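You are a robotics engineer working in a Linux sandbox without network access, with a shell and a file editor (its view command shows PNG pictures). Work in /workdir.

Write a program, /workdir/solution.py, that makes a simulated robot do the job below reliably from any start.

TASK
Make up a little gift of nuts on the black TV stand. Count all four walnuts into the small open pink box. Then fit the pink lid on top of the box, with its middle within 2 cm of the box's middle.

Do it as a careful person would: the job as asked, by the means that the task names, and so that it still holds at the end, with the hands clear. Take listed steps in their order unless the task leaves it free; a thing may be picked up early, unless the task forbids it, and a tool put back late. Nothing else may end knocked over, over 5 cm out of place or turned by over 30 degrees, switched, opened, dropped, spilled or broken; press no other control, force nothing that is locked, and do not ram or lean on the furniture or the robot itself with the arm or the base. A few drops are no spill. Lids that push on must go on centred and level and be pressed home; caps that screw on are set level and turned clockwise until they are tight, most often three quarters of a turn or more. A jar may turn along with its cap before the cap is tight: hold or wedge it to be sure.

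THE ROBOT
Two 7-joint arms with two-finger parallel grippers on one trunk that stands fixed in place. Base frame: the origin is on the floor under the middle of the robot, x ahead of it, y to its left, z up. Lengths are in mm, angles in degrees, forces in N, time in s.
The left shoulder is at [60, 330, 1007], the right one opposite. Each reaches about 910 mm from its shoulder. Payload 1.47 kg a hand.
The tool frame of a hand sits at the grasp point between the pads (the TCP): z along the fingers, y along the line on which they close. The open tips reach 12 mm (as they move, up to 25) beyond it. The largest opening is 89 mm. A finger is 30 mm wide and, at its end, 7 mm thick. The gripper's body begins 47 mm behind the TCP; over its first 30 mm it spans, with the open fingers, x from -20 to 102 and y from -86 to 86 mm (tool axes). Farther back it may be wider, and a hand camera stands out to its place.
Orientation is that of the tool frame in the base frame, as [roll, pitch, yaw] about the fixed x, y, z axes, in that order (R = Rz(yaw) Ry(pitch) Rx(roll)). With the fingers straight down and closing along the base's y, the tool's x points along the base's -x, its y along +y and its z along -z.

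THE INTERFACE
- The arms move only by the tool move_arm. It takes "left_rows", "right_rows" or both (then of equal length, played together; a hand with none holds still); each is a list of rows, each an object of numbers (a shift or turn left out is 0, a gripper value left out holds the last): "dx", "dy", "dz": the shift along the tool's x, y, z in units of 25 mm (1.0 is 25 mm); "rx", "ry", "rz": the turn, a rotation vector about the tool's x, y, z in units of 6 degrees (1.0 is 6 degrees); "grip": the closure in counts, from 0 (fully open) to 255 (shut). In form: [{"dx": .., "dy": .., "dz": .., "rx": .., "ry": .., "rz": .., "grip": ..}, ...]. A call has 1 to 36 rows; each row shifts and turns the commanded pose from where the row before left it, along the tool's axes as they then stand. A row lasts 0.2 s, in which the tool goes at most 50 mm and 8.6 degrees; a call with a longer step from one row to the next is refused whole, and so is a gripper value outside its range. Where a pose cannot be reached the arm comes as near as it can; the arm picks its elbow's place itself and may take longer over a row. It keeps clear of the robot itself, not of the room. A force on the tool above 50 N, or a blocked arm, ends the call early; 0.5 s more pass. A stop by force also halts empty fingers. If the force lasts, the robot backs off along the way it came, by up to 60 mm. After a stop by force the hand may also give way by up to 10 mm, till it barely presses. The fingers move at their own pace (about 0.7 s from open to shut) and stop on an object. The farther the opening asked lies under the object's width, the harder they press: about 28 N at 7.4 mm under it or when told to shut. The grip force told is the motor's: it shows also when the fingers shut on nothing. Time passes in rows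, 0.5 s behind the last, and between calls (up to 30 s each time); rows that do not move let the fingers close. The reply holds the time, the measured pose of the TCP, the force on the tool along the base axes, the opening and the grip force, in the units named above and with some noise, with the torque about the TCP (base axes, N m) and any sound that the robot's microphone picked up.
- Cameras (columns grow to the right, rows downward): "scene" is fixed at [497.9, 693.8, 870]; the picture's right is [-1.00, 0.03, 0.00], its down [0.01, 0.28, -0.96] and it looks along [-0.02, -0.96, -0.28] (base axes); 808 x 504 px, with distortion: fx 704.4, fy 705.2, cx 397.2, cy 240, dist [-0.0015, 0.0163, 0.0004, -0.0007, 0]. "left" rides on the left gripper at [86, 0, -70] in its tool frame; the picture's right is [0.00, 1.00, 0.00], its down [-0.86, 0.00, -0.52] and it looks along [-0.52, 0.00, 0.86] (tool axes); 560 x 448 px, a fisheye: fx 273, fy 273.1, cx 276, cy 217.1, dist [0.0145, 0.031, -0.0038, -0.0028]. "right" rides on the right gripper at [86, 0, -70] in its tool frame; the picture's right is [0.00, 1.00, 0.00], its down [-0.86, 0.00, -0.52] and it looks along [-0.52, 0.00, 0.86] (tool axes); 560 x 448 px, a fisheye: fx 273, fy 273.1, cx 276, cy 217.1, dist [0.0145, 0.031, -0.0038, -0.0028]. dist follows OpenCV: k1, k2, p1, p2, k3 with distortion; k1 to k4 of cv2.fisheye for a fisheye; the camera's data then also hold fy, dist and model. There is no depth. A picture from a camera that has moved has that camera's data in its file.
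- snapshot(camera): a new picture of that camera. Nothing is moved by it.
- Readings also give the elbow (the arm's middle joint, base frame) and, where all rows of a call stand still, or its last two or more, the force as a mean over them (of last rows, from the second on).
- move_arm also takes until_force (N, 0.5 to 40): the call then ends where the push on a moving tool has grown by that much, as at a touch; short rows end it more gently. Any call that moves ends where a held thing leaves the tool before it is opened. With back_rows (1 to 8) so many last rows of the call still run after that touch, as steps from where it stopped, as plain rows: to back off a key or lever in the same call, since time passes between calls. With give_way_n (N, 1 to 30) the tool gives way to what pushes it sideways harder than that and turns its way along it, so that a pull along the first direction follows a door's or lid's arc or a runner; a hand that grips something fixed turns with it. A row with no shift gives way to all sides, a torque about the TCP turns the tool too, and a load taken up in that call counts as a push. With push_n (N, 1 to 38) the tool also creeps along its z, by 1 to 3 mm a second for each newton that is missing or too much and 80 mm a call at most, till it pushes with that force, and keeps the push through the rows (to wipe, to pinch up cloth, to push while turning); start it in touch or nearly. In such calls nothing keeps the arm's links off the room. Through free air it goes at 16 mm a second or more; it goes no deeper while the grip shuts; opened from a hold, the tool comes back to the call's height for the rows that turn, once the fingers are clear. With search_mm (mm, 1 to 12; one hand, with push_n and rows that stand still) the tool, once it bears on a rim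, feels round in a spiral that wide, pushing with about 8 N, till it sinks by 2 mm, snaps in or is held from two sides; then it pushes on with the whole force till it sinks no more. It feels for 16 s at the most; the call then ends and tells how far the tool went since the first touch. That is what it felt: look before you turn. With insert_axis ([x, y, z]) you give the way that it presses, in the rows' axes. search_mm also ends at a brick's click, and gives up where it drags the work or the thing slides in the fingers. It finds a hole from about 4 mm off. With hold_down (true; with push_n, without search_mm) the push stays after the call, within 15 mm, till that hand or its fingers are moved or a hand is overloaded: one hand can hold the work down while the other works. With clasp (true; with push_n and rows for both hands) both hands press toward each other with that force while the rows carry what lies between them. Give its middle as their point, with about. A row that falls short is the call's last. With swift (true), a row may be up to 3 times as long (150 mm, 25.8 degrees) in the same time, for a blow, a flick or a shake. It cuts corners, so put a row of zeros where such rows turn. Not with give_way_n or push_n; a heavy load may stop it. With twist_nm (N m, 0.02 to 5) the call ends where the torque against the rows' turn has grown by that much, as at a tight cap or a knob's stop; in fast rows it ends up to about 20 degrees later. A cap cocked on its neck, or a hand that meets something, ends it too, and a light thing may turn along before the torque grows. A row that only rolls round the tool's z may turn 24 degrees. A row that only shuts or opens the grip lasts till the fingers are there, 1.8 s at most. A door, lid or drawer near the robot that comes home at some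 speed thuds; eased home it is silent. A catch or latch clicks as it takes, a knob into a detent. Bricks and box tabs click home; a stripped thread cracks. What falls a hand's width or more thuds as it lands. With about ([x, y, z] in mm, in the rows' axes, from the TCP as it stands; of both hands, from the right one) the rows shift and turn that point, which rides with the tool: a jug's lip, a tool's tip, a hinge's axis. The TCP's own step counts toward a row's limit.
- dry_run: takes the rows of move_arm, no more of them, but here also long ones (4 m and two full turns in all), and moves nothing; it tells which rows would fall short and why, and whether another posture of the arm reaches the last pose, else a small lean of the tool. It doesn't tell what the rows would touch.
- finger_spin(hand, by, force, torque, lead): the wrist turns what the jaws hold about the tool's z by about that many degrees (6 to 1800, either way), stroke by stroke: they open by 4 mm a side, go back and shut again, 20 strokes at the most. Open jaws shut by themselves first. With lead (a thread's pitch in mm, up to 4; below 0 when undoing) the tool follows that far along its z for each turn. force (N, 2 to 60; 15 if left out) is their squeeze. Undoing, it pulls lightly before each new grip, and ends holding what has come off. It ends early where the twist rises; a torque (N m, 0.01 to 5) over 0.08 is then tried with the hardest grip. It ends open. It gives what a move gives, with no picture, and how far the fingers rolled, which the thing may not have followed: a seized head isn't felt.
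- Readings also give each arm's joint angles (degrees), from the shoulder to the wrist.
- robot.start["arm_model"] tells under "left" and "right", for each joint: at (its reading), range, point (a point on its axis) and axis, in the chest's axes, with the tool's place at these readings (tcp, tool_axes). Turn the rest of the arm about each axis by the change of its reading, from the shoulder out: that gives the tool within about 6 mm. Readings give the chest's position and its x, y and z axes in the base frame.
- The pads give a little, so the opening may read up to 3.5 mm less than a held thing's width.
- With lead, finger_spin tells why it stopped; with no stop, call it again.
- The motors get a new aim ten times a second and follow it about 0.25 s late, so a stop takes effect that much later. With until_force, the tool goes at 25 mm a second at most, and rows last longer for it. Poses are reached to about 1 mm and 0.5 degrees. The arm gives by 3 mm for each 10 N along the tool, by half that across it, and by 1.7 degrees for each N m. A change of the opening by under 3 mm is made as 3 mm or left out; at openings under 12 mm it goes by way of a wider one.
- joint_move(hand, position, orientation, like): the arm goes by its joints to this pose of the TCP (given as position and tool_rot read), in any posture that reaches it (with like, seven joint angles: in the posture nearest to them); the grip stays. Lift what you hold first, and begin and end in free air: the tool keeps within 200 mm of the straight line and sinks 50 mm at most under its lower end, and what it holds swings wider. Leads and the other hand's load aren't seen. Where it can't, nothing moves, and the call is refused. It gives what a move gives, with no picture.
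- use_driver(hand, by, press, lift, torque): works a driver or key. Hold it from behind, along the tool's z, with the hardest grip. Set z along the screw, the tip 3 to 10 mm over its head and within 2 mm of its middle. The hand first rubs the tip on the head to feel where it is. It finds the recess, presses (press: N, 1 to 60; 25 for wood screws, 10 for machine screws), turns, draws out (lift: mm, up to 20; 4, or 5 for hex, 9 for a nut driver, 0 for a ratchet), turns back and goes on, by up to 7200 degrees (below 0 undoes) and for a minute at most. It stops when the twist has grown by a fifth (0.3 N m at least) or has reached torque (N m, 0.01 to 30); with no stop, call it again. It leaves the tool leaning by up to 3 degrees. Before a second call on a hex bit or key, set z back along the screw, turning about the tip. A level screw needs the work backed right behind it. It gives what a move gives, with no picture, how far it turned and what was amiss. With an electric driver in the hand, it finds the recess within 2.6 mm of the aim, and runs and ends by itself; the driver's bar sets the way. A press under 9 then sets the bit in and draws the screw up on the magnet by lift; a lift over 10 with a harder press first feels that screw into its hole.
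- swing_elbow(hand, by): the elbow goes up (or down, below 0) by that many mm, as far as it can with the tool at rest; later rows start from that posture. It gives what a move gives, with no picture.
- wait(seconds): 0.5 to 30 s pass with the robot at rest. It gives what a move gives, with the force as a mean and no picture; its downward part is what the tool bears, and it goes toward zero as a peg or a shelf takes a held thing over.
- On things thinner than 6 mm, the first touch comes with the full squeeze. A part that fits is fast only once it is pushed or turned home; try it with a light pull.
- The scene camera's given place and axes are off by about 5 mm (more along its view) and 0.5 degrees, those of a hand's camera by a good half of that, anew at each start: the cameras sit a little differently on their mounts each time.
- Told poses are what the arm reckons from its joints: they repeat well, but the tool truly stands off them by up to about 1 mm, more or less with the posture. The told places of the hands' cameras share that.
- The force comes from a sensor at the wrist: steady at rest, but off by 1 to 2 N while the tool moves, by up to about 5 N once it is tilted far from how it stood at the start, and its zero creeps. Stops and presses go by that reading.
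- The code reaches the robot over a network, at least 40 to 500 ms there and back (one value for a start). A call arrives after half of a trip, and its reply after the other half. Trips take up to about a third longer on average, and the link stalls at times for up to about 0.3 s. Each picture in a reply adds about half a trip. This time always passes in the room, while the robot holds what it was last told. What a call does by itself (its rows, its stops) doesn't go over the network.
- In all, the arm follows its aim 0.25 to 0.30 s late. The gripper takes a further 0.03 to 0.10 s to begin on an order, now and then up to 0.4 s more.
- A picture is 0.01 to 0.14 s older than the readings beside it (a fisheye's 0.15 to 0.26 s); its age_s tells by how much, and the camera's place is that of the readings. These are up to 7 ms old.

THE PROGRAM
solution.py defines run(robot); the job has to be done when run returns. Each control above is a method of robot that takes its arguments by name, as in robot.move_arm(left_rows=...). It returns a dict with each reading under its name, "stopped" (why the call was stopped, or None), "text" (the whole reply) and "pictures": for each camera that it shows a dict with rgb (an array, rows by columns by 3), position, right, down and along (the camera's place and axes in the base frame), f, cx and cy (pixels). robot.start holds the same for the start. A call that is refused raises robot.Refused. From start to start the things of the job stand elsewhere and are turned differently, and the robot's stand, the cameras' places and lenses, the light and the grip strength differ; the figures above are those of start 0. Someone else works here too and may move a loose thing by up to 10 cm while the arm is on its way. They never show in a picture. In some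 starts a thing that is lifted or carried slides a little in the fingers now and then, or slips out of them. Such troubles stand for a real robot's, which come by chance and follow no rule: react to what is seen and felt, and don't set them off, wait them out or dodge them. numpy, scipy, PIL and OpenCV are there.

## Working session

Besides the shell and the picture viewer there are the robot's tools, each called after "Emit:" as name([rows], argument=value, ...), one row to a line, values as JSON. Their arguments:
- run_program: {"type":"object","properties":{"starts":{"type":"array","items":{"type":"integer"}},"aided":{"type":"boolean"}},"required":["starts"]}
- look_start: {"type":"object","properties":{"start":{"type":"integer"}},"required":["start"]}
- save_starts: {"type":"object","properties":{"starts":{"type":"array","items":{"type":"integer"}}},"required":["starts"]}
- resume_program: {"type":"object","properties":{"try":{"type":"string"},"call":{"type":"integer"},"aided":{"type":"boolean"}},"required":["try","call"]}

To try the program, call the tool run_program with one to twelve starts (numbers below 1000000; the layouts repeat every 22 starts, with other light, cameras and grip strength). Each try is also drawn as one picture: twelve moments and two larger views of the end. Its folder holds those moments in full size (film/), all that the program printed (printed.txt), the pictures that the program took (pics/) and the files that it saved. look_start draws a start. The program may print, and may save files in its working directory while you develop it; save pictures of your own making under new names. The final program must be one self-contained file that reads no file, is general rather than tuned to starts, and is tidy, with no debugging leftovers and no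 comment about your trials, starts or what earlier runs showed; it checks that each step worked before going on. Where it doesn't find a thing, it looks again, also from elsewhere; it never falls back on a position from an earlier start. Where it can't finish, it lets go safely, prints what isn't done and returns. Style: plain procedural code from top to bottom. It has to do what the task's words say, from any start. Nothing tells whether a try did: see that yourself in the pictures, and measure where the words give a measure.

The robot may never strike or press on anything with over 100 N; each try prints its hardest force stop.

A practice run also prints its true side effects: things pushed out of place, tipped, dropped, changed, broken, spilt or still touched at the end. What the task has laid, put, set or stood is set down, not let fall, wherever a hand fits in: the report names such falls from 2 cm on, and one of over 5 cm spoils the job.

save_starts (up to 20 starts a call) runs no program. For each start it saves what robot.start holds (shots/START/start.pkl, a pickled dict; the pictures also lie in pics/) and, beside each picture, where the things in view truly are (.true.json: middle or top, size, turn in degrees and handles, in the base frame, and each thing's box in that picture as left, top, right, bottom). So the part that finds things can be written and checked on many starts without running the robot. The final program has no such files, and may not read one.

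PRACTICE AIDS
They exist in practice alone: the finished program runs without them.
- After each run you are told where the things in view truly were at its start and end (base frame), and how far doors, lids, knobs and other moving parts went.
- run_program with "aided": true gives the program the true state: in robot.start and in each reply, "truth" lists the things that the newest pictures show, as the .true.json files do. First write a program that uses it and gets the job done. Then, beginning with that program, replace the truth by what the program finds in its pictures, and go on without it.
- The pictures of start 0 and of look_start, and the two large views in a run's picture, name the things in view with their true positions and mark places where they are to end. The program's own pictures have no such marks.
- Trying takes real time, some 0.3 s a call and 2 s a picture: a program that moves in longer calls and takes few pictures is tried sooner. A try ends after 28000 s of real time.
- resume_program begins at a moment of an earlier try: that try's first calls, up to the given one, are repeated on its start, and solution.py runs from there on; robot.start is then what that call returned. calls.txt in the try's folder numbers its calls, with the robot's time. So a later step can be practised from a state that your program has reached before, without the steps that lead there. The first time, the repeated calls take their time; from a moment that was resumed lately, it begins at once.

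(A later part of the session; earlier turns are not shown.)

```bash
cd /workdir && cat src/h_skills.py
```

```text
# ---------------------------------------------------------------- the walnuts

def pick_nut(robot, nut, plan):
    hand, planned = plan["hand"], pose(*nut["at"])
    nut["tried"].append(heading(plan["poses"][-1]))
    approach(robot, plan, "pick up a walnut")
    set_gap(robot, hand, NUT_GAP)
    track_all(look(robot, hand))
    fit = correction(planned, pose(*nut["at"]))
    if fit is None or not any(nut is other for other in world["nuts"]):
        raise Trouble("a walnut is not where it was")
    poses = fit @ plan["poses"]
    try:
        move(robot, hand, poses[1:], 8, until_force=5)
        if nut_share(look(robot, hand), plan["seat"]) < 0.6:
            raise Trouble("the walnut is not between the fingers")
        if not 24 < set_gap(robot, hand, 0) < 42:
            raise Trouble("the fingers missed the walnut")
        world["nuts"] = [other for other in world["nuts"] if other is not nut]
        world[hand].update(load=np.array([(*plan["seat"], NUT_RADIUS)]), width=gap_now(hand),
                           source=dict(plan, poses=poses))
    except Trouble:
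        set_gap(robot, hand, NUT_GAP)
        raise
    finally:
        withdraw(robot, hand, poses)


def put_down(robot, plan):
    """Lower what the hand holds along a stroke until it rests, and let go of it."""
    hand, poses = plan["hand"], plan["poses"]
    approach(robot, plan, "put a thing down")
    try:
        if not move(robot, hand, poses[1:-1], 8, until_force=5):
            move(robot, hand, [shifted(poses[-1], (0, 0, -3))], 2, until_force=3)
        world[hand]["load"] = None
        set_gap(robot, hand, gap_now(hand) + 14)
    finally:
        withdraw(robot, hand, poses)


def box_nut(robot, hand, seat):
    """Lower the held walnut as far into the box as the fingers go, and let go of it there."""
    for attempt in range(5):
        spot = BOX_SPOTS[(world["boxed"] + attempt) % NUT_COUNT]
        plan = plan_nut_release(hand, world["box"], seat, gap_now(hand), spot)
        highest = min((49 if world["boxed"] < 2 else 57) + 4 * attempt, BOX[2] - 10)
        fit = line_up(robot, plan, "box", "put a walnut into the box")
        if fit is None:
            continue
        poses = fit @ plan["poses"]
        try:
            if move(robot, hand, poses[1:], 4, until_force=3 + 3 * attempt):
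                if apply(tool_now(hand), [seat])[0, 2] > TOP + highest and tool_now(hand)[2, 3] > poses[-1, 2, 3] + 3:
                    continue
                move(robot, hand, [shifted(tool_now(hand), (0, 0, 1.5))])
            view = look(robot, hand)
            score, seen = silhouette_scores([without_block(view, world["lid"], LID)], world["box"][None], BOX)
            there = track(view, "box") or score > 0.3 * seen
            place = apply(inverse(world["box"]) @ view["tool"], [seat])[0]
            if not there or (np.abs(place[:2]) > BOX[:2] / 2 - 10).any():
                continue
            load, world[hand]["load"] = world[hand]["load"], None
            set_gap(robot, hand, gap_now(hand) + 6)
        finally:
            withdraw(robot, hand, poses)
        if set_gap(robot, hand, 16) < 22:
            world["boxed"] += 1
            return
        world[hand]["load"] = load
    raise Trouble("the walnut does not go into the box")


def choose_nut(pad):
    """The next walnut, the plan to pick it, and whether that hand also reaches into the box with it; or None."""
    nuts = sorted(world["nuts"], key=lambda nut: 150 * len(nut["tried"]) + 200 * (len(nut["sights"]) < 2)
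                  - norm(nut["at"][:2] - world["bowl"][:2]))
    spot, spare = BOX_SPOTS[world["boxed"] % NUT_COUNT], None
    for nut in nuts:
        options = []
        for pick in filter(None, (plan_nut_pick(hand, nut, pad) for hand in HANDS)):
            release = plan_nut_release(pick["hand"], world["box"], pick["seat"], NUT_WIDTH, spot)
            if release is not None:
                options.append((pick["cost"] + release["cost"] + change_cost(pick["hand"]), pick))
            spare = spare or (nut, pick, False)
        if options:
            return nut, min(options, key=lambda option: option[0])[1], True
    return spare


def shift_next_nut(robot):
    """Bring a walnut into the box, or else do what must come first for that."""
    choice = choose_nut(3) or choose_nut(-3) or choose_nut(-9)
    if choice is None:
        survey(robot, hand_at_work())
        if apart(world["box"], world["box_home"]) > 40:
            slide_box(robot)
        raise Trouble("no hand can get at a walnut")
    nut, pick, direct = choice
    hand = pick["hand"]
    if not world[hand]["calibrated"]:
        calibrate(robot, hand)
    elif not world["surveyed"]:
        survey(robot, hand)
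    elif direct:
        pick_nut(robot, nut, pick)
        box_nut(robot, hand, pick["seat"])
        track_all(look(robot, hand))
    else:
        relay = plan_nut_relay(pick, nut)
        if relay is None or best_of(plan_nut_release, world["box"], NUT_SEAT, NUT_WIDTH, BOX_SPOTS[0]) is None:
            slide_box(robot)
            return
        pick_nut(robot, nut, pick)
        put_down(robot, relay)
        track_all(look(robot, hand))


# ---------------------------------------------------------------- making room

def begin_stroke(robot, plan, name, purpose, gap):
    """Line a stroke up with the box or lid and set the fingers for it. Returns its poses."""
    fit = line_up(robot, plan, name, purpose)
    if fit is None:
        raise Trouble("the %s is not where it was" % name)
    set_gap(robot, plan["hand"], gap)
    return fit @ plan["poses"]


def slide_box(robot):
    plan = plan_better_box_place()
    if plan is None:
        raise Trouble("the box stands where no hand can work on it")
    hand = plan["hand"]
    if not world[hand]["calibrated"]:
        calibrate(robot, hand)
        return
    poses = begin_stroke(robot, plan, "box", "turn the box", 26)
    try:
        if move(robot, hand, poses[1:2], 4, until_force=4) or not 0.5 < set_gap(robot, hand, 0) < 8:
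            raise Trouble("the fingers missed the box's wall")
        move(robot, hand, poses[2:4], 2.5, until_force=12)
        world["box"] = plan["target"]
    finally:
        set_gap(robot, hand, 22)
        move(robot, hand, [shifted(tool_now(hand), (0, 0, 45))], 12)
    track_all(look(robot, hand))


def drag_lid(robot, uses):
    plan = None if on_box(world["lid"]) else plan_better_lid_place(uses)
    if plan is None:
        raise Trouble("the lid lies where no hand can take it")
    hand = plan["hand"]
    if not world[hand]["calibrated"]:
        calibrate(robot, hand)
        return
    poses = begin_stroke(robot, plan, "lid", "draw the lid nearer", 36)
    try:
        move(robot, hand, [shifted(poses[1], (0, 0, 8))], 8, until_force=4)
        touched = move(robot, hand, [shifted(poses[1], (0, 0, -8))], 1, until_force=3)
        rise = tool_now(hand)[2, 3] - poses[1, 2, 3]
        if not touched or abs(rise) > 6:
            raise Trouble("the fingertips missed the lid")
        move(robot, hand, shifted(poses[1:5], (0, 0, rise - 2.5)), 5)
        world["lid"] = plan["target"]
    finally:
        move(robot, hand, [shifted(tool_now(hand), (0, 0, 42))], 12)
    track_all(look(robot, hand))


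# ---------------------------------------------------------------- the lid

def take_lid(robot, plan, hold):
    hand = plan["hand"]
    poses = begin_stroke(robot, plan, "lid", "take the lid", OPEN)
    try:
        world["lid"] = None
        if move(robot, hand, poses[1:], 6, until_force=5) or abs(set_gap(robot, hand, 0) - LID[1]) > 3.5:
            set_gap(robot, hand, OPEN)
            raise Trouble("the fingers missed the lid")
        world[hand].update(load=lid_balls(hold), width=gap_now(hand), source=dict(plan, poses=poses))
    finally:
        withdraw(robot, hand, poses)


def measure_hold(view, hold):
    """See how the lid sits between the fingers. Returns its pose in the tool frame."""
    hand = view["name"]
    world[hand]["load"] = None
    view = without_block(dict(view, free=free_mask(view)), world["box"], BOX)
    fit = fit_block([view], view["tool"] @ hold, LID, (6, 1.5, 4, 1, 6, 1))
    if fit["share"] > 0.6 and fit["doubt"] < 2:
        hold = inverse(view["tool"]) @ fit["pose"]
    world[hand]["load"] = lid_balls(hold)
    return hold


def place_lid(lid):
    """Note where the lid lies; one that has sunk over the rim also tells where the box stands."""
    upright = pose(*lid[:2, 3], TOP, heading(lid))
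    world["lid"] = upright if lid[2, 3] < TOP + 3 and lean(lid) < 2.5 else lid
    if on_box(lid) and lid[2, 3] < RIM - 3 and lean(lid) < 6:
        world["box"] = upright


def lay_lid(robot, hand, hold):
    """Hook the held lid over the box, level it, push it on a little and let go."""
    tried = world["corners"]
    for _ in range(6):
        hold = measure_hold(look(robot, hand), hold)
        plan = plan_lid_lay(hand, hold, world["box"][None], np.zeros(1), tried)
        fit = line_up(robot, plan, "box", "lay the lid on the box")
        if fit is None:
            continue
        hold = measure_hold(look(robot, hand), hold)
        poses = fit @ plan["lids"] @ inverse(hold)
        tried.append(plan["index"] % 4)
        caught = move(robot, hand, poses[1:3], 5, until_force=4) or move(robot, hand, poses[3:4], 1.2, until_force=3)
        if not caught:
            for goal in poses[4:6]:
                move(robot, hand, [goal], 1.2, until_force=5)
            if push_down(robot, hand, 12, tool_now(hand)[2, 3] - poses[6, 2, 3] + 5):
                world[hand]["load"] = None
                place_lid(tool_now(hand) @ hold)
                set_gap(robot, hand, OPEN)
                move(robot, hand, [shifted(tool_now(hand), (0, 0, 28))], 8)
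                return
        move(robot, hand, [shifted(tool_now(hand), (0, 0, 22)), poses[1], poses[0]], 6)
    raise Trouble("the lid does not go onto the box")


def tip_lid(robot, hand, hold):
    """Turn over a lid that is held upside down, and see how it has come to lie."""
    plan = plan_lid_tip(hand, measure_hold(look(robot, hand), hold))
    put_down(robot, plan)
    examine_lid(robot, plan["target"])


def put_lid_on(robot):
    """Bring the lid onto the box, or else do what must come first for that."""
    world["lid_moves"] += 1
    if world["lid_moves"] > 12:
        raise Trouble("the lid cannot be brought onto the box")
    uses = tip_plans() if world["upturned"] else lay_plans(world["box"][None], np.zeros(1))
    takes = [(plan_lid_take(use["hand"], use["hold"], both_ways(world["lid"]), np.zeros(2)), use) for use in uses]
    takes = [(take["cost"] + use["cost"] + change_cost(use["hand"]), take, use["hold"]) for take, use in takes if take]
    _, take, hold = min(takes, key=lambda option: option[0], default=(0, None, None))
    if not uses and not world["upturned"] and not on_box(world["lid"]):
        slide_box(robot)
    elif take is None:
        drag_lid(robot, uses)
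    elif not world[take["hand"]]["calibrated"]:
        calibrate(robot, take["hand"])
    elif world["upturned"]:
        take_lid(robot, take, hold)
        tip_lid(robot, take["hand"], hold)
    else:
        take_lid(robot, take, hold)
        lay_lid(robot, take["hand"], hold)


def examine_lid(robot, guess):
    """Measure the lid in all six terms from two sides. Returns whether it lies near the guess, or level with it."""
    hand, views = hand_at_work(), []
    for _ in range(2):
        view = look_at(robot, hand, guess[:3, 3], views, 180)
        views.append(view if on_box(guess) else without_block(view, world["box"], BOX))
    fits = [fit_block(views, guess, LID, LOOSE)]
    if fits[0]["share"] < 0.8:
        rough, _ = search_block(views, LID, guess[2, 3])
        fits += [] if rough is None else [fit_block(views, rough @ pose(yaw=turn), LID, LOOSE) for turn in (0, 90)]
    fit = max(fits, key=lambda fit: fit["share"])
    bare_box = fit_block(views, world["box"], BOX, FLAT)["share"]
    if fit["share"] < max(0.68, bare_box) or fit["doubt"] > 2 or on_box(fit["pose"]) != on_box(guess):
        return False
    place_lid(fit["pose"])
    world["upturned"] = any(shows_hollow(view, fit["pose"]) for view in views)
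    return True


def spot_lid(robot, view):
    """Whether a picture leads to the lid, lying flat on the top or propped up on something."""
    rough = world["lid"]
    if rough is None:
        rough, _ = search_block([without_block(view, world["box"], BOX)], LID, TOP + 6)
    return rough is not None and (examine_lid(robot, rough) or world["lid"] is not None)


def find_lid(robot):
    if world["lid_moves"] and examine_lid(robot, world["box"] @ pose(z=BOX[2] - 4)):
        return
    if not search(robot, lambda view: spot_lid(robot, view)):
        raise Trouble("the lid is not to be found")


def press_lid(robot):
    """Press on the lid, on its highest side if it sits askew. Returns whether it felt home."""
    slope = -(inverse(world["box"]) @ world["lid"])[:2, 2]
    spot = slope / norm(slope) * 24 if norm(slope) > 0.03 else (0, 0)
    plan = best_of(plan_press, *spot)
    approach(robot, plan, "press the lid home")
    hand, home = plan["hand"], plan["poses"][-1]
    set_gap(robot, hand, 16)
    try:
        move(robot, hand, [shifted(home, (0, 0, -4))], 3, until_force=3)
        pressed = push_down(robot, hand, 37, tool_now(hand)[2, 3] - home[2, 3] + 5)
        return pressed and abs(tool_now(hand)[2, 3] - home[2, 3]) < 3.5
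    finally:
        move(robot, hand, [shifted(tool_now(hand), (0, 0, 40))], 8)


def close_box(robot):
    """Press the lid until touch and sight both tell that it is home; one that only lies on the rim is laid anew."""
    felt_home = False
    for presses in range(5):
        if not examine_lid(robot, world["lid"]):
            world["lid"] = None
            raise Trouble("the lid is not on the box")
        lid, box = world["lid"], world["box"]
        raised = lid[2, 3] - LID_HOME
        askew = apart(lid, box) > 12 or abs(wrap(heading(lid) - heading(box), 180)) > 8 or lean(lid) > 7
        if world["upturned"] or askew or presses > 1 and lid[2, 3] > RIM - 3:
            put_lid_on(robot)
            return
        if lean(lid) < 2 and (felt_home and raised < 3 or presses > 1 and raised < 1.5):
            world["closed"] = True
            return
        felt_home = press_lid(robot)
    raise Trouble("the lid does not go home")


# ---------------------------------------------------------------- the job

def find_missing_nut(robot):
    """Search the top; a walnut that slipped over the box and lies nowhere else has fallen into it."""
    world["surveyed"] = False
    if search(robot, lambda view: world["nuts"]):
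        return
    fallen_in = [tool for tool in world["slips"] if apart(tool, world["box"]) < 60]
    if not fallen_in:
        raise Trouble("a walnut is not to be found")
    print("A walnut slipped over the box and lies nowhere else on the stand; it is counted as in the box.")
    world["boxed"] += min(len(fallen_in), NUT_COUNT - world["boxed"])
    world["slips"] = []


def next_step(robot):
    """Do what the state of things calls for."""
    if world["box"] is None:
        if not search(robot, lambda view: world["box"] is not None):
            raise Trouble("the box is not to be found")
    elif world["lid"] is None:
        find_lid(robot)
    elif on_box(world["lid"]):
        close_box(robot)
    elif world["boxed"] < NUT_COUNT and not world["nuts"]:
        find_missing_nut(robot)
    elif world["boxed"] < NUT_COUNT or any(len(nut["sights"]) > 2 and not nut["tried"] for nut in world["nuts"]):
        shift_next_nut(robot)
    else:
        put_lid_on(robot)


def empty_hands(robot):
    """Put what a hand still holds back where it came from."""
    for hand in HANDS:
        if world[hand]["load"] is not None:
            put_down(robot, world[hand]["source"])
            track_all(look(robot, hand))


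def work(robot):
    """Go on step by step until the box is closed, or the setbacks are too many or too much alike."""
    setbacks = []
    for _ in range(60):
        try:
            empty_hands(robot)
            if world["closed"] or len(setbacks) >= 14 or any(setbacks.count(kind) >= 5 for kind in setbacks):
                return
            next_step(robot)
        except (Trouble, robot.Refused, np.linalg.LinAlgError) as trouble:
            print("Setback: %s." % trouble)
            setbacks.append(str(trouble))


def run(robot):
    try:
        get_bearings(robot)
    except (Trouble, robot.Refused) as trouble:
        print("Nothing is done: %s." % trouble)
        return
    work(robot)
    for hand in HANDS:
        try:
            park(robot, hand)
        except (Trouble, robot.Refused) as trouble:
            print("The %s arm stays where it is: %s." % (hand, trouble))
    if world["closed"]:
        print("Done: the walnuts are in the box and the lid is pressed home.")
    else:
        print("Not done: %d of %d walnuts are in the box, and the lid is not fitted." % (world["boxed"], NUT_COUNT))
```

```bash
cd /workdir && cat src/c_plan.py
```

```text
# ---------------------------------------------------------------- planning

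def cramp(gap):
    """Cost of having little room."""
    return 0.05 * np.maximum(25 - gap, 0) ** 2


def change_cost(hand):
    """Cost of bringing a hand into the work."""
    return 10 * world[hand]["parked"] + 15 * (not world[hand]["calibrated"])


def hand_at_work():
    return min(HANDS, key=change_cost)


def plan_stroke(hand, strokes, costs, balls, things, close=()):
    """Pick the best of many strokes (n, k, 4, 4), each a short run of tool poses.

    The hand keeps well away from the things and may just pass the close solids.
    Returns the stroke's index, its cost, its poses and the posture it begins in, or None.
    """
    solids = furniture() + things + other_arm(hand, parked=True)
    shoulder = apply(inverse(strokes), [world[hand]["points"][0]])[..., 0, :]
    stretch = np.hypot(norm(shoulder[..., :2]) - 76, shoulder[..., 2] + 247).max(1)
    order = np.flatnonzero(stretch < WRIST_REACH)
    order = order[np.argsort(costs[order], kind="stable")]
    costs = costs + 0.3 * np.maximum(stretch - (WRIST_REACH - 30), 0)
    fitting = []
    for first in range(0, len(order), 1500):
        batch = order[first:first + 1500]
        if len(close):
            batch = batch[clearance(apply(strokes[batch], balls[:, :3]), balls[:, 3], close).min(1) > 0]
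        if not len(batch):
            continue
        room = hand_clearance(hand, strokes[batch], balls, solids).min(1)
        costs[batch] += cramp(room)
        fitting.extend(batch[room > 0])
        if len(fitting) > 300:
            break
    fitting = np.array(sorted(fitting, key=costs.__getitem__), int)

    best = None
    for first in range(0, min(len(fitting), 600), 40):
        batch = fitting[first:first + 40]
        if best is not None and (best["cost"] < costs[batch[0]] + 15 or first >= 160):
            break
        joints = np.tile(joints_now(hand), (len(batch), 1, 1))
        joints = np.concatenate([joints, first_guesses(hand, strokes[batch, 0])], 1)
        batch = np.repeat(batch, joints.shape[1])
        joints = joints.reshape(-1, 7)
        path, good = [], np.ones(len(batch), bool)
        for k in range(strokes.shape[1]):
            joints, reached = reach(hand, strokes[batch, k], joints, 8 if k else 22)
            good &= reached
            path.append(joints)
        path = np.stack(path, 1)
        good &= np.abs(np.diff(path, axis=1)).max((1, 2), initial=0) < 45
        if not good.any():
            continue
        batch, path = batch[good], path[good]
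        centres = arm_balls(hand, forward(hand, path.reshape(-1, 7))[0])
        room = clearance(centres, ARM_BALLS[:, 4], solids).reshape(len(batch), -1).min(1)
        slack = np.minimum(path - JOINT_LOW, JOINT_HIGH - path).min(1)
        total = (costs[batch] + cramp(room) + 0.2 * np.maximum(50 - room, 0)
                 + 0.6 * np.maximum(20 - slack[:, [0, 1, 2, 4, 5, 6]], 0).sum(1)
                 + 0.5 * np.maximum(15 - np.abs(path[:, :, 5]).min(1), 0)
                 + 0.03 * np.abs(path[:, 0, [2, 4]]).sum(1) + 0.02 * np.abs(path[:, 0] - joints_now(hand)).sum(1))
        total[room <= 0] = np.inf
        i = np.argmin(total)
        if total[i] < (np.inf if best is None else best["cost"]):
            best = {"hand": hand, "index": batch[i], "cost": total[i], "poses": strokes[batch[i]], "joints": path[i, 0]}
    return best


def plan_park(hand):
    """A place at the arm's own side, out of the other's way, with the camera toward the stand."""
    x, y, z, turn, tilt = combinations((270, 310, 350, 400), (250, 310, 370, 430, 490), (800, 860, 920),
                                       (-25, 0, 25), (0, -15))
    middle = apply(world["stand"], [STAND_MIDDLE])[0]
    yaw = np.degrees(np.arctan2(SIDE[hand] * y - middle[1], x - middle[0])) + turn
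    costs = 0.15 * (490 - y) + 0.1 * x + 0.05 * (920 - z) + 0.3 * np.abs(turn) + 0.3 * np.abs(tilt)
    return plan_stroke(hand, pose(x, SIDE[hand] * y, z, yaw, -tilt, 180)[:, None], costs, hand_balls(OPEN), [])


def plan_look(hand, target, distance=230.0, earlier=()):
    """A clear view of a point, from as steeply above as can be had and unlike the earlier views."""
    yaw, tilt, aim, side, stretch = combinations(np.arange(0, 360, 20), (-15, 0, 15, 30, 45), (5, 18, 31),
                                                 (-18, 0, 18), (1, 1.3, 1.7))
    sight = pose(pitch=-aim, roll=side)[:, :3, 2] * (distance * stretch)[:, None]
    tools = pose(*target, yaw, -tilt, 180) @ pose(*-(CAMERA + sight).T)
    way = apply(tools, [CAMERA])[:, 0] - target
    hidden = clearance(target + way[:, None] * np.linspace(0.3, 1, 9)[:, None], 0, furniture())
    way /= norm(way)[:, None]
    costs = (0.012 * np.degrees(np.arccos(way[:, 2].clip(-1, 1))) ** 2 + 40 * (stretch - 1) + 0.2 * np.abs(side)
             + 0.2 * (31 - aim) + 2.0 * np.maximum(30 - hidden, 0))
    for view in earlier:
        before = view["frame"][:3, 3] - target
        costs += 1.5 * np.maximum(32 - np.degrees(np.arccos((way @ before / norm(before)).clip(-1, 1))), 0)
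        costs += 0.5 * np.maximum(70 - np.abs(wrap(yaw - heading(view["tool"]))), 0)
    load = world[hand]["load"]
    balls = hand_balls(OPEN if load is None else gap_now(hand), load) + (0, 0, 0, 8)
    costs += 0.5 * np.maximum(RIM + 50 - apply(tools, [(0, 0, 25)])[:, 0, 2], 0)
    return plan_stroke(hand, tools[:, None], costs, balls, loose_things())


def plan_nut_pick(hand, nut, pad):
    """A grasp near the fingertips, tilted as far as the bowl, the TV or the reach ask for.

    The fingers keep the pad from the other walnuts; with one below zero they may nudge them aside.
    """
    yaw, tilt, side = combinations(np.arange(0, 360, 10), np.r_[-50:-36:2, -35:71:5], (-8, 0, 8))
    sine, cosine = np.sin(np.radians(np.abs(tilt))), np.cos(np.radians(tilt))
    lift = 32 * np.sin(np.radians(np.abs(side)))
    depth = np.where(side == 0, 8.0, 6.5)
    edge = np.minimum((13 - lift - depth * cosine) / np.maximum(sine, 0.01), 16)
    seats = np.stack([-np.sign(tilt) * (16 - edge), 0 * tilt, finger_root(34) + 61 - depth], 1)
    grasps = pose(*nut["at"], yaw, -tilt, 180 + side) @ pose(*-seats.T)
    strokes = grasps[:, None] @ pose(z=np.array([-75, -50, -25, 0]))
    strokes[:, 0, 2, 3] += 15
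    costs = 0.008 * (tilt - 5) ** 2 + 1.0 * np.abs(side) + 1000 * (edge < 6)
    for tried in nut["tried"]:
        costs += 30 * (np.abs(wrap(yaw - tried, 180)) < 25)
    sight = np.linspace(nut["at"], apply(grasps, [CAMERA])[:, 0], 12, axis=1)
    costs += 60 * (clearance(sight, 0, [thing_block(world["box"], BOX, 3)]) < 0)
    others = [nut_column(other, pad) for other in world["nuts"] if other is not nut]
    if nut["at"][2] < np.mean(NUT_LEVELS):
        others.append(tray_block(TOP + TRAY[2]))
    keep = np.flatnonzero(costs < 1000)
    plan = plan_stroke(hand, strokes[keep], costs[keep], hand_balls(NUT_GAP), loose_things(world["nuts"]), others)
    if plan is not None:
        plan["seat"] = seats[keep][plan["index"]]
    return plan


def plan_nut_relay(pick, nut):
    """Set a picked walnut down on a free part of the tablet case, away from the bowl, for the other hand."""
    x, y, yaw = combinations((-50, -25, 0, 25, 50), (-20, 0, 20), np.arange(-90, 91, 15))
    spots = apply(world["tray"], np.stack([x, y, 0 * x + NUT_LEVELS[0] - TOP], 1))
    strokes = pose(*spots.T, yaw)[:, None] @ pose(*-nut["at"]) @ pick["poses"]
    gain = norm(spots[:, :2] - world["bowl"][:2]) - norm(nut["at"][:2] - world["bowl"][:2])
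    keep = gain > 25
    balls = hand_balls(NUT_GAP, [(*pick["seat"], NUT_RADIUS)])
    return plan_stroke(pick["hand"], strokes[keep], (0.1 * np.abs(yaw) - 0.5 * gain)[keep], balls, loose_things([nut]))


def plan_nut_release(hand, box, seat, gap, spot):
    """A way into the box for a held walnut that ends as near to a spot in it as the fingers allow."""
    yaw, tilt, side, x, y, level = combinations(
        np.arange(0, 360, 15), (-20, -10, 0, 10, 20, 27, 34, 42), (-10, 0, 10),
        (1, 0.6, 0, -0.6), (0.95, 0.7, 0.4, 0, -0.4, -0.8), (43, 48, 53, 58, 62))
    offset = np.stack([x * spot[0], y * spot[1], level], 1)
    ends = box @ pose(*offset.T, yaw, -tilt, 180 + side) @ pose(*-seat)
    back = ends[:, :3, 2] * -0.5 + (0, 0, 0.5)
    back *= ((BOX[2] + 38 - level) / back[:, 2])[:, None]
    strokes = shifted(ends[:, None], back[:, None] * np.array([1, 0.55, 0.25, 0])[:, None])
    costs = (0.1 * np.maximum(level - spot[2], 0) ** 2 + 0.5 * (level - 43) + 1.5 * norm(offset[:, :2] - spot[:2])
             + 0.006 * tilt ** 2 + 0.2 * np.abs(side) + 0.6 * np.abs(wrap(yaw - 90, 180)))
    opened = hand_balls(gap + 10)  # the fingers' ends must not jam between the walls as they let go
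    balls = np.vstack([hand_balls(gap + 7, [(*seat, NUT_RADIUS)]), opened[opened[:, 2] > finger_root(gap) + 20]])
    return plan_stroke(hand, strokes, costs, balls, loose_things([world["box"]]), box_walls(box))


def lid_balls(hold):
    """The held lid as balls in the tool frame."""
    x, y = combinations(np.linspace(-37, 37, 5), np.linspace(-32, 32, 4))
    return np.column_stack([apply(hold, np.stack([x, y, 0 * x + 8], 1)), 0 * x + 10])


def lid_hold(tilt, offset):
    """The lid's pose in the tool frame, for a tilt about the closing line and an offset along the lid."""
    sine, cosine = np.sin(np.radians(tilt)), np.cos(np.radians(tilt))
    tip = finger_root(LID[1]) + 61
    height = 3.5 + tip * cosine + 16 * abs(sine)
    return inverse(pose(offset - (height - 9) * sine / cosine * 0.5, 0, height, 0, -tilt, 180))


def both_ways(frames):
    return (np.reshape(frames, (-1, 1, 4, 4)) @ pose(yaw=np.array([0, 180]))).reshape(-1, 4, 4)


def plan_lid_take(hand, hold, lids, costs):
    """Come down with open fingers on the lid, lying at one of the given poses."""
    grasps = lids @ inverse(hold)
    back = grasps[:, :3, 2] * -0.5 + (0, 0, 0.5)
    strokes = shifted(grasps[:, None], back[:, None] * np.array([70, 35, 0])[:, None])
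    close = [] if on_box(world["lid"]) else [thing_block(world["box"], BOX, 3), tray_block(TOP + TRAY[2])]
    return plan_stroke(hand, strokes, costs, hand_balls(OPEN), loose_things([world["lid"], world["box"]]), close)


def plan_lid_tip(hand, hold):
    """Stand the held lid on its edge at a free spot, leaning so far that it tips over onto its other face."""
    x, y, yaw, turn = combinations(np.arange(70, 300, 40), np.arange(-340, 341, 40), np.arange(0, 360, 20), (116, 110))
    flats = world["stand"] @ pose(x, y, TOP, yaw)
    room = clearance(flats[:, None, :3, 3], 0, loose_things([world["lid"]]) + furniture() + [tray_block(RIM)])
    keep = (room >= 60) & (inside_stand(flats[:, :3, 3]) > 75)
    leaning = flats[keep] @ pose(-LID[0] / 2, pitch=turn[keep]) @ pose(-LID[0] / 2, 0, -LID[2])
    strokes = shifted(leaning[:, None] @ inverse(hold), np.array([(0, 0, 45), (0, 0, 8), (0, 0, 0)]))
    costs = 2 * (116 - turn[keep]) + 0.05 * apart(flats[keep], world["box"])
    things = loose_things([world["lid"]]) + [tray_block(TOP + TRAY[2])]
    plan = plan_stroke(hand, strokes, costs, hand_balls(OPEN, lid_balls(hold)), things)
    return plan and dict(plan, hold=hold, target=flats[keep][plan["index"]])


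def tip_plans():
    """Every hand and hold that can tip the lid over, the best first."""
    plans = [plan_lid_tip(hand, lid_hold(tilt, -26)) for hand in HANDS for tilt in (53, 60)]
    return sorted(filter(None, plans), key=lambda plan: plan["cost"])


def lay_paths():
    """The lid's way onto the box, in the box's frame, for each corner that may lead: (4, 7, 4, 4).

    It waits beside the box, hooks its lowered corner over the box's corner, draws it snug, levels and sinks.
    """
    x, y = (side[:, None] for side in combinations((-1, 1), (-1, 1)))
    outside, level, tilt = np.array([(0, 20, 0), (4, 8, 4), (4, -3.5, 4), (-4, -3.5, 4), (-4, -3.5, 0), (-4, -12, 0)]).T
    corner = LID[:2] / 2 - WALL
    paths = (pose(x * (corner[0] + outside), y * (corner[1] + outside), BOX[2] + level, 0, x * tilt, -y * tilt)
             @ pose(-x * corner[0], -y * corner[1]))
    return np.concatenate([shifted(paths[:, :1], (-55, 0, 0)), paths], 1)


def plan_lid_lay(hand, hold, boxes, costs, tried=()):
    """Bring the held lid over the box, standing at one of the given poses, and down onto it."""
    lids = (both_ways(boxes)[:, None, None] @ lay_paths()).reshape(-1, 7, 4, 4)
    costs = np.repeat(costs, 8) + 25.0 * np.isin(np.arange(len(lids)) % 4, tried)
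    things = loose_things([world["box"], world["lid"]])
    strokes = lids @ inverse(hold)
    plan = plan_stroke(hand, strokes[:, [0, 2, 4, 6]], costs, hand_balls(LID[1], lid_balls(hold)), things)
    return plan and dict(plan, hold=hold, box=boxes[plan["index"] // 8], lids=lids[plan["index"]])


def lid_holds():
    """The ways to hold the lid, with their costs, the plainest first."""
    tilts, offsets = combinations((0, 10, 20, 29, 37, 45, 53, -10, -20), (0, 18))
    costs = 0.008 * tilts ** 2 + 0.8 * offsets + 0.5 * np.maximum(-tilts, 0)
    return [(costs[i], lid_hold(tilts[i], -np.copysign(offsets[i], tilts[i]))) for i in np.argsort(costs)]


def lay_plans(boxes, costs):
    """Every hand and hold that can lay the lid on the box at one of the given poses, the best first."""
    plans = [plan_lid_lay(hand, hold, boxes, costs + cost) for hand in HANDS for cost, hold in lid_holds()]
    return sorted(filter(None, plans), key=lambda plan: plan["cost"])


def slide_path(source, targets, steps):
    """Poses along straight slides from a source to each target: (n, steps, 4, 4)."""
    share = np.linspace(0, 1, steps)
    turn = wrap(heading(targets) - heading(source), 180)[:, None] * share
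    way = (targets[:, None, :3, 3] - source[:3, 3]) * share[:, None]
    return shifted(source @ pose(yaw=turn), way)


def free_slides(name, size, targets):
    """Whether the box or lid can slide to each target, staying on the stand and clear of the rest."""
    x, y = combinations(np.linspace(-0.5, 0.5, 5), np.linspace(-0.5, 0.5, 5))
    points = apply(slide_path(world[name], targets, 6), np.stack([x * size[0], y * size[1], 0 * x + 8], 1))
    room = clearance(points, 0, loose_things([world[name]]) + furniture() + [tray_block(RIM)])
    on_top = inside_stand(points).min(-1)
    return ((room.min(1) >= np.minimum(room[:, 0] - 2, 8)) & (on_top.min(1) >= np.minimum(on_top[:, 0] - 2, 8)))


def plan_lid_drag(hand, target):
    """Set two fingertips on the lid's plate and slide it to the target."""
    yaw, tilt, offset = combinations(np.arange(0, 360, 15), (0, 15, 25, 35, 45, 55, -15), (0, -14))
    corner = np.stack([-16 * np.sign(tilt), 0 * tilt, 0 * tilt + finger_root(36) + 61], 1)
    face = LID[2] - LID_DEPTH * world["upturned"]
    touch = pose(yaw=yaw) @ pose(offset, 0, face, 0, -tilt, 180) @ pose(*-corner.T)
    strokes = slide_path(world["lid"], target[None], 4)[:, [0, 0, 1, 2, 3, 3]] @ touch[:, None]
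    strokes[:, [0, -1], 2, 3] += 40
    costs = 0.008 * tilt ** 2 + 0.6 * np.abs(offset)
    return plan_stroke(hand, strokes, costs, hand_balls(36), loose_things([world["lid"]]))


def plan_box_slide(hand, target):
    """Pinch one of the box's walls and slide the box to the target."""
    yaw, side, tilt, offset = combinations((0, 90, 180, 270), (-1, 1), (0, 15, 25, 35, 45, -15), (0, -10, 10))
    wall = (np.where(yaw % 180 == 0, BOX[1], BOX[0]) - WALL) / 2
    pinch = pose(yaw=yaw) @ pose(offset, side * wall, BOX[2] - 8, 0, -tilt, 180) @ pose(z=-12)
    strokes = slide_path(world["box"], target[None], 3)[:, [0, 0, 1, 2, 2]] @ pinch[:, None]
    balls = hand_balls(26)
    fits = clearance(apply(strokes[:, 1], balls[:, :3]), balls[:, 3], box_walls(world["box"])) > 2
    strokes[:, [0, -1], 2, 3] += 45
    costs = 0.008 * tilt ** 2 + 0.5 * np.abs(offset)
    return plan_stroke(hand, strokes[fits], costs[fits], balls, loose_things([world["box"]]))


def plan_press(hand, x=0.0, y=0.0):
    """Bring the nearly shut fingertips straight down on a spot of the lid on the box."""
    yaw, tilt = combinations(np.arange(0, 360, 15), (0, 10, 20, 28, 36, 44, 52, -15))
    corner = np.stack([-16 * np.sign(tilt), 0 * tilt, 0 * tilt + finger_root(16) + 61], 1)
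    touch = world["box"] @ pose(x, y, LID_HOME + LID[2] - TOP, yaw, -tilt, 180) @ pose(*-corner.T)
    strokes = shifted(touch[:, None], np.array([(0, 0, 36), (0, 0, 0)]))
    return plan_stroke(hand, strokes, 0.012 * tilt ** 2, hand_balls(16), loose_things([world["box"], world["lid"]]))


def best_of(planner, *arguments):
    """The cheaper of the two hands' plans; the hand that is at work already is favoured."""
    plans = filter(None, (planner(hand, *arguments) for hand in HANDS))
    return min(plans, key=lambda plan: plan["cost"] + change_cost(plan["hand"]), default=None)


def plan_better_box_place():
    """A slide of the box to where the hands can fill and close it, within its allowance of where it first stood."""
    x, y, yaw = combinations(np.arange(-30, 31, 10), np.arange(-30, 31, 10), (-22, -11, 0, 11, 22))
    targets = shifted(world["box_home"] @ pose(yaw=yaw), np.stack([x, y, 0 * x], 1))
    change = apart(targets, world["box"]) + np.abs(wrap(heading(targets) - heading(world["box"]), 180))
    keep = (np.hypot(x, y) < 33) & (change > 8) & free_slides("box", BOX, targets)
    if not keep.any():
        return None
    options = []
    for lay in lay_plans(targets[keep], (0.5 * np.hypot(x, y) + 0.4 * np.abs(yaw))[keep])[:4]:
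        slide = best_of(plan_box_slide, lay["box"])
        release = best_of(plan_nut_release, lay["box"], NUT_SEAT, NUT_WIDTH, BOX_SPOTS[0])
        if slide is not None and (release is not None or world["boxed"] >= NUT_COUNT):
            options.append(dict(slide, target=lay["box"], cost=lay["cost"] + 0.3 * slide["cost"]))
    return min(options, key=lambda option: option["cost"], default=None)


def plan_better_lid_place(uses):
    """A drag of the lid to where it can be taken in the hold that one of its planned uses needs."""
    x, y, yaw = combinations(np.arange(-150, 151, 25), np.arange(-150, 151, 25), np.arange(-90, 90, 15))
    targets = shifted(world["lid"] @ pose(yaw=yaw), np.stack([x, y, 0 * x], 1))
    keep = free_slides("lid", LID, targets)
    targets, costs = targets[keep], (0.25 * np.hypot(x, y) + 0.2 * np.abs(yaw))[keep]
    takes = []
    for use in uses[:5]:
        take = plan_lid_take(use["hand"], use["hold"], both_ways(targets), np.repeat(costs, 2))
        if take is not None:
            takes.append((take["cost"] + use["cost"], take["index"] // 2))
    for _, index in sorted(takes):
        drag = best_of(plan_lid_drag, targets[index])
        if drag is not None:
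            return dict(drag, target=targets[index])
    return None
```

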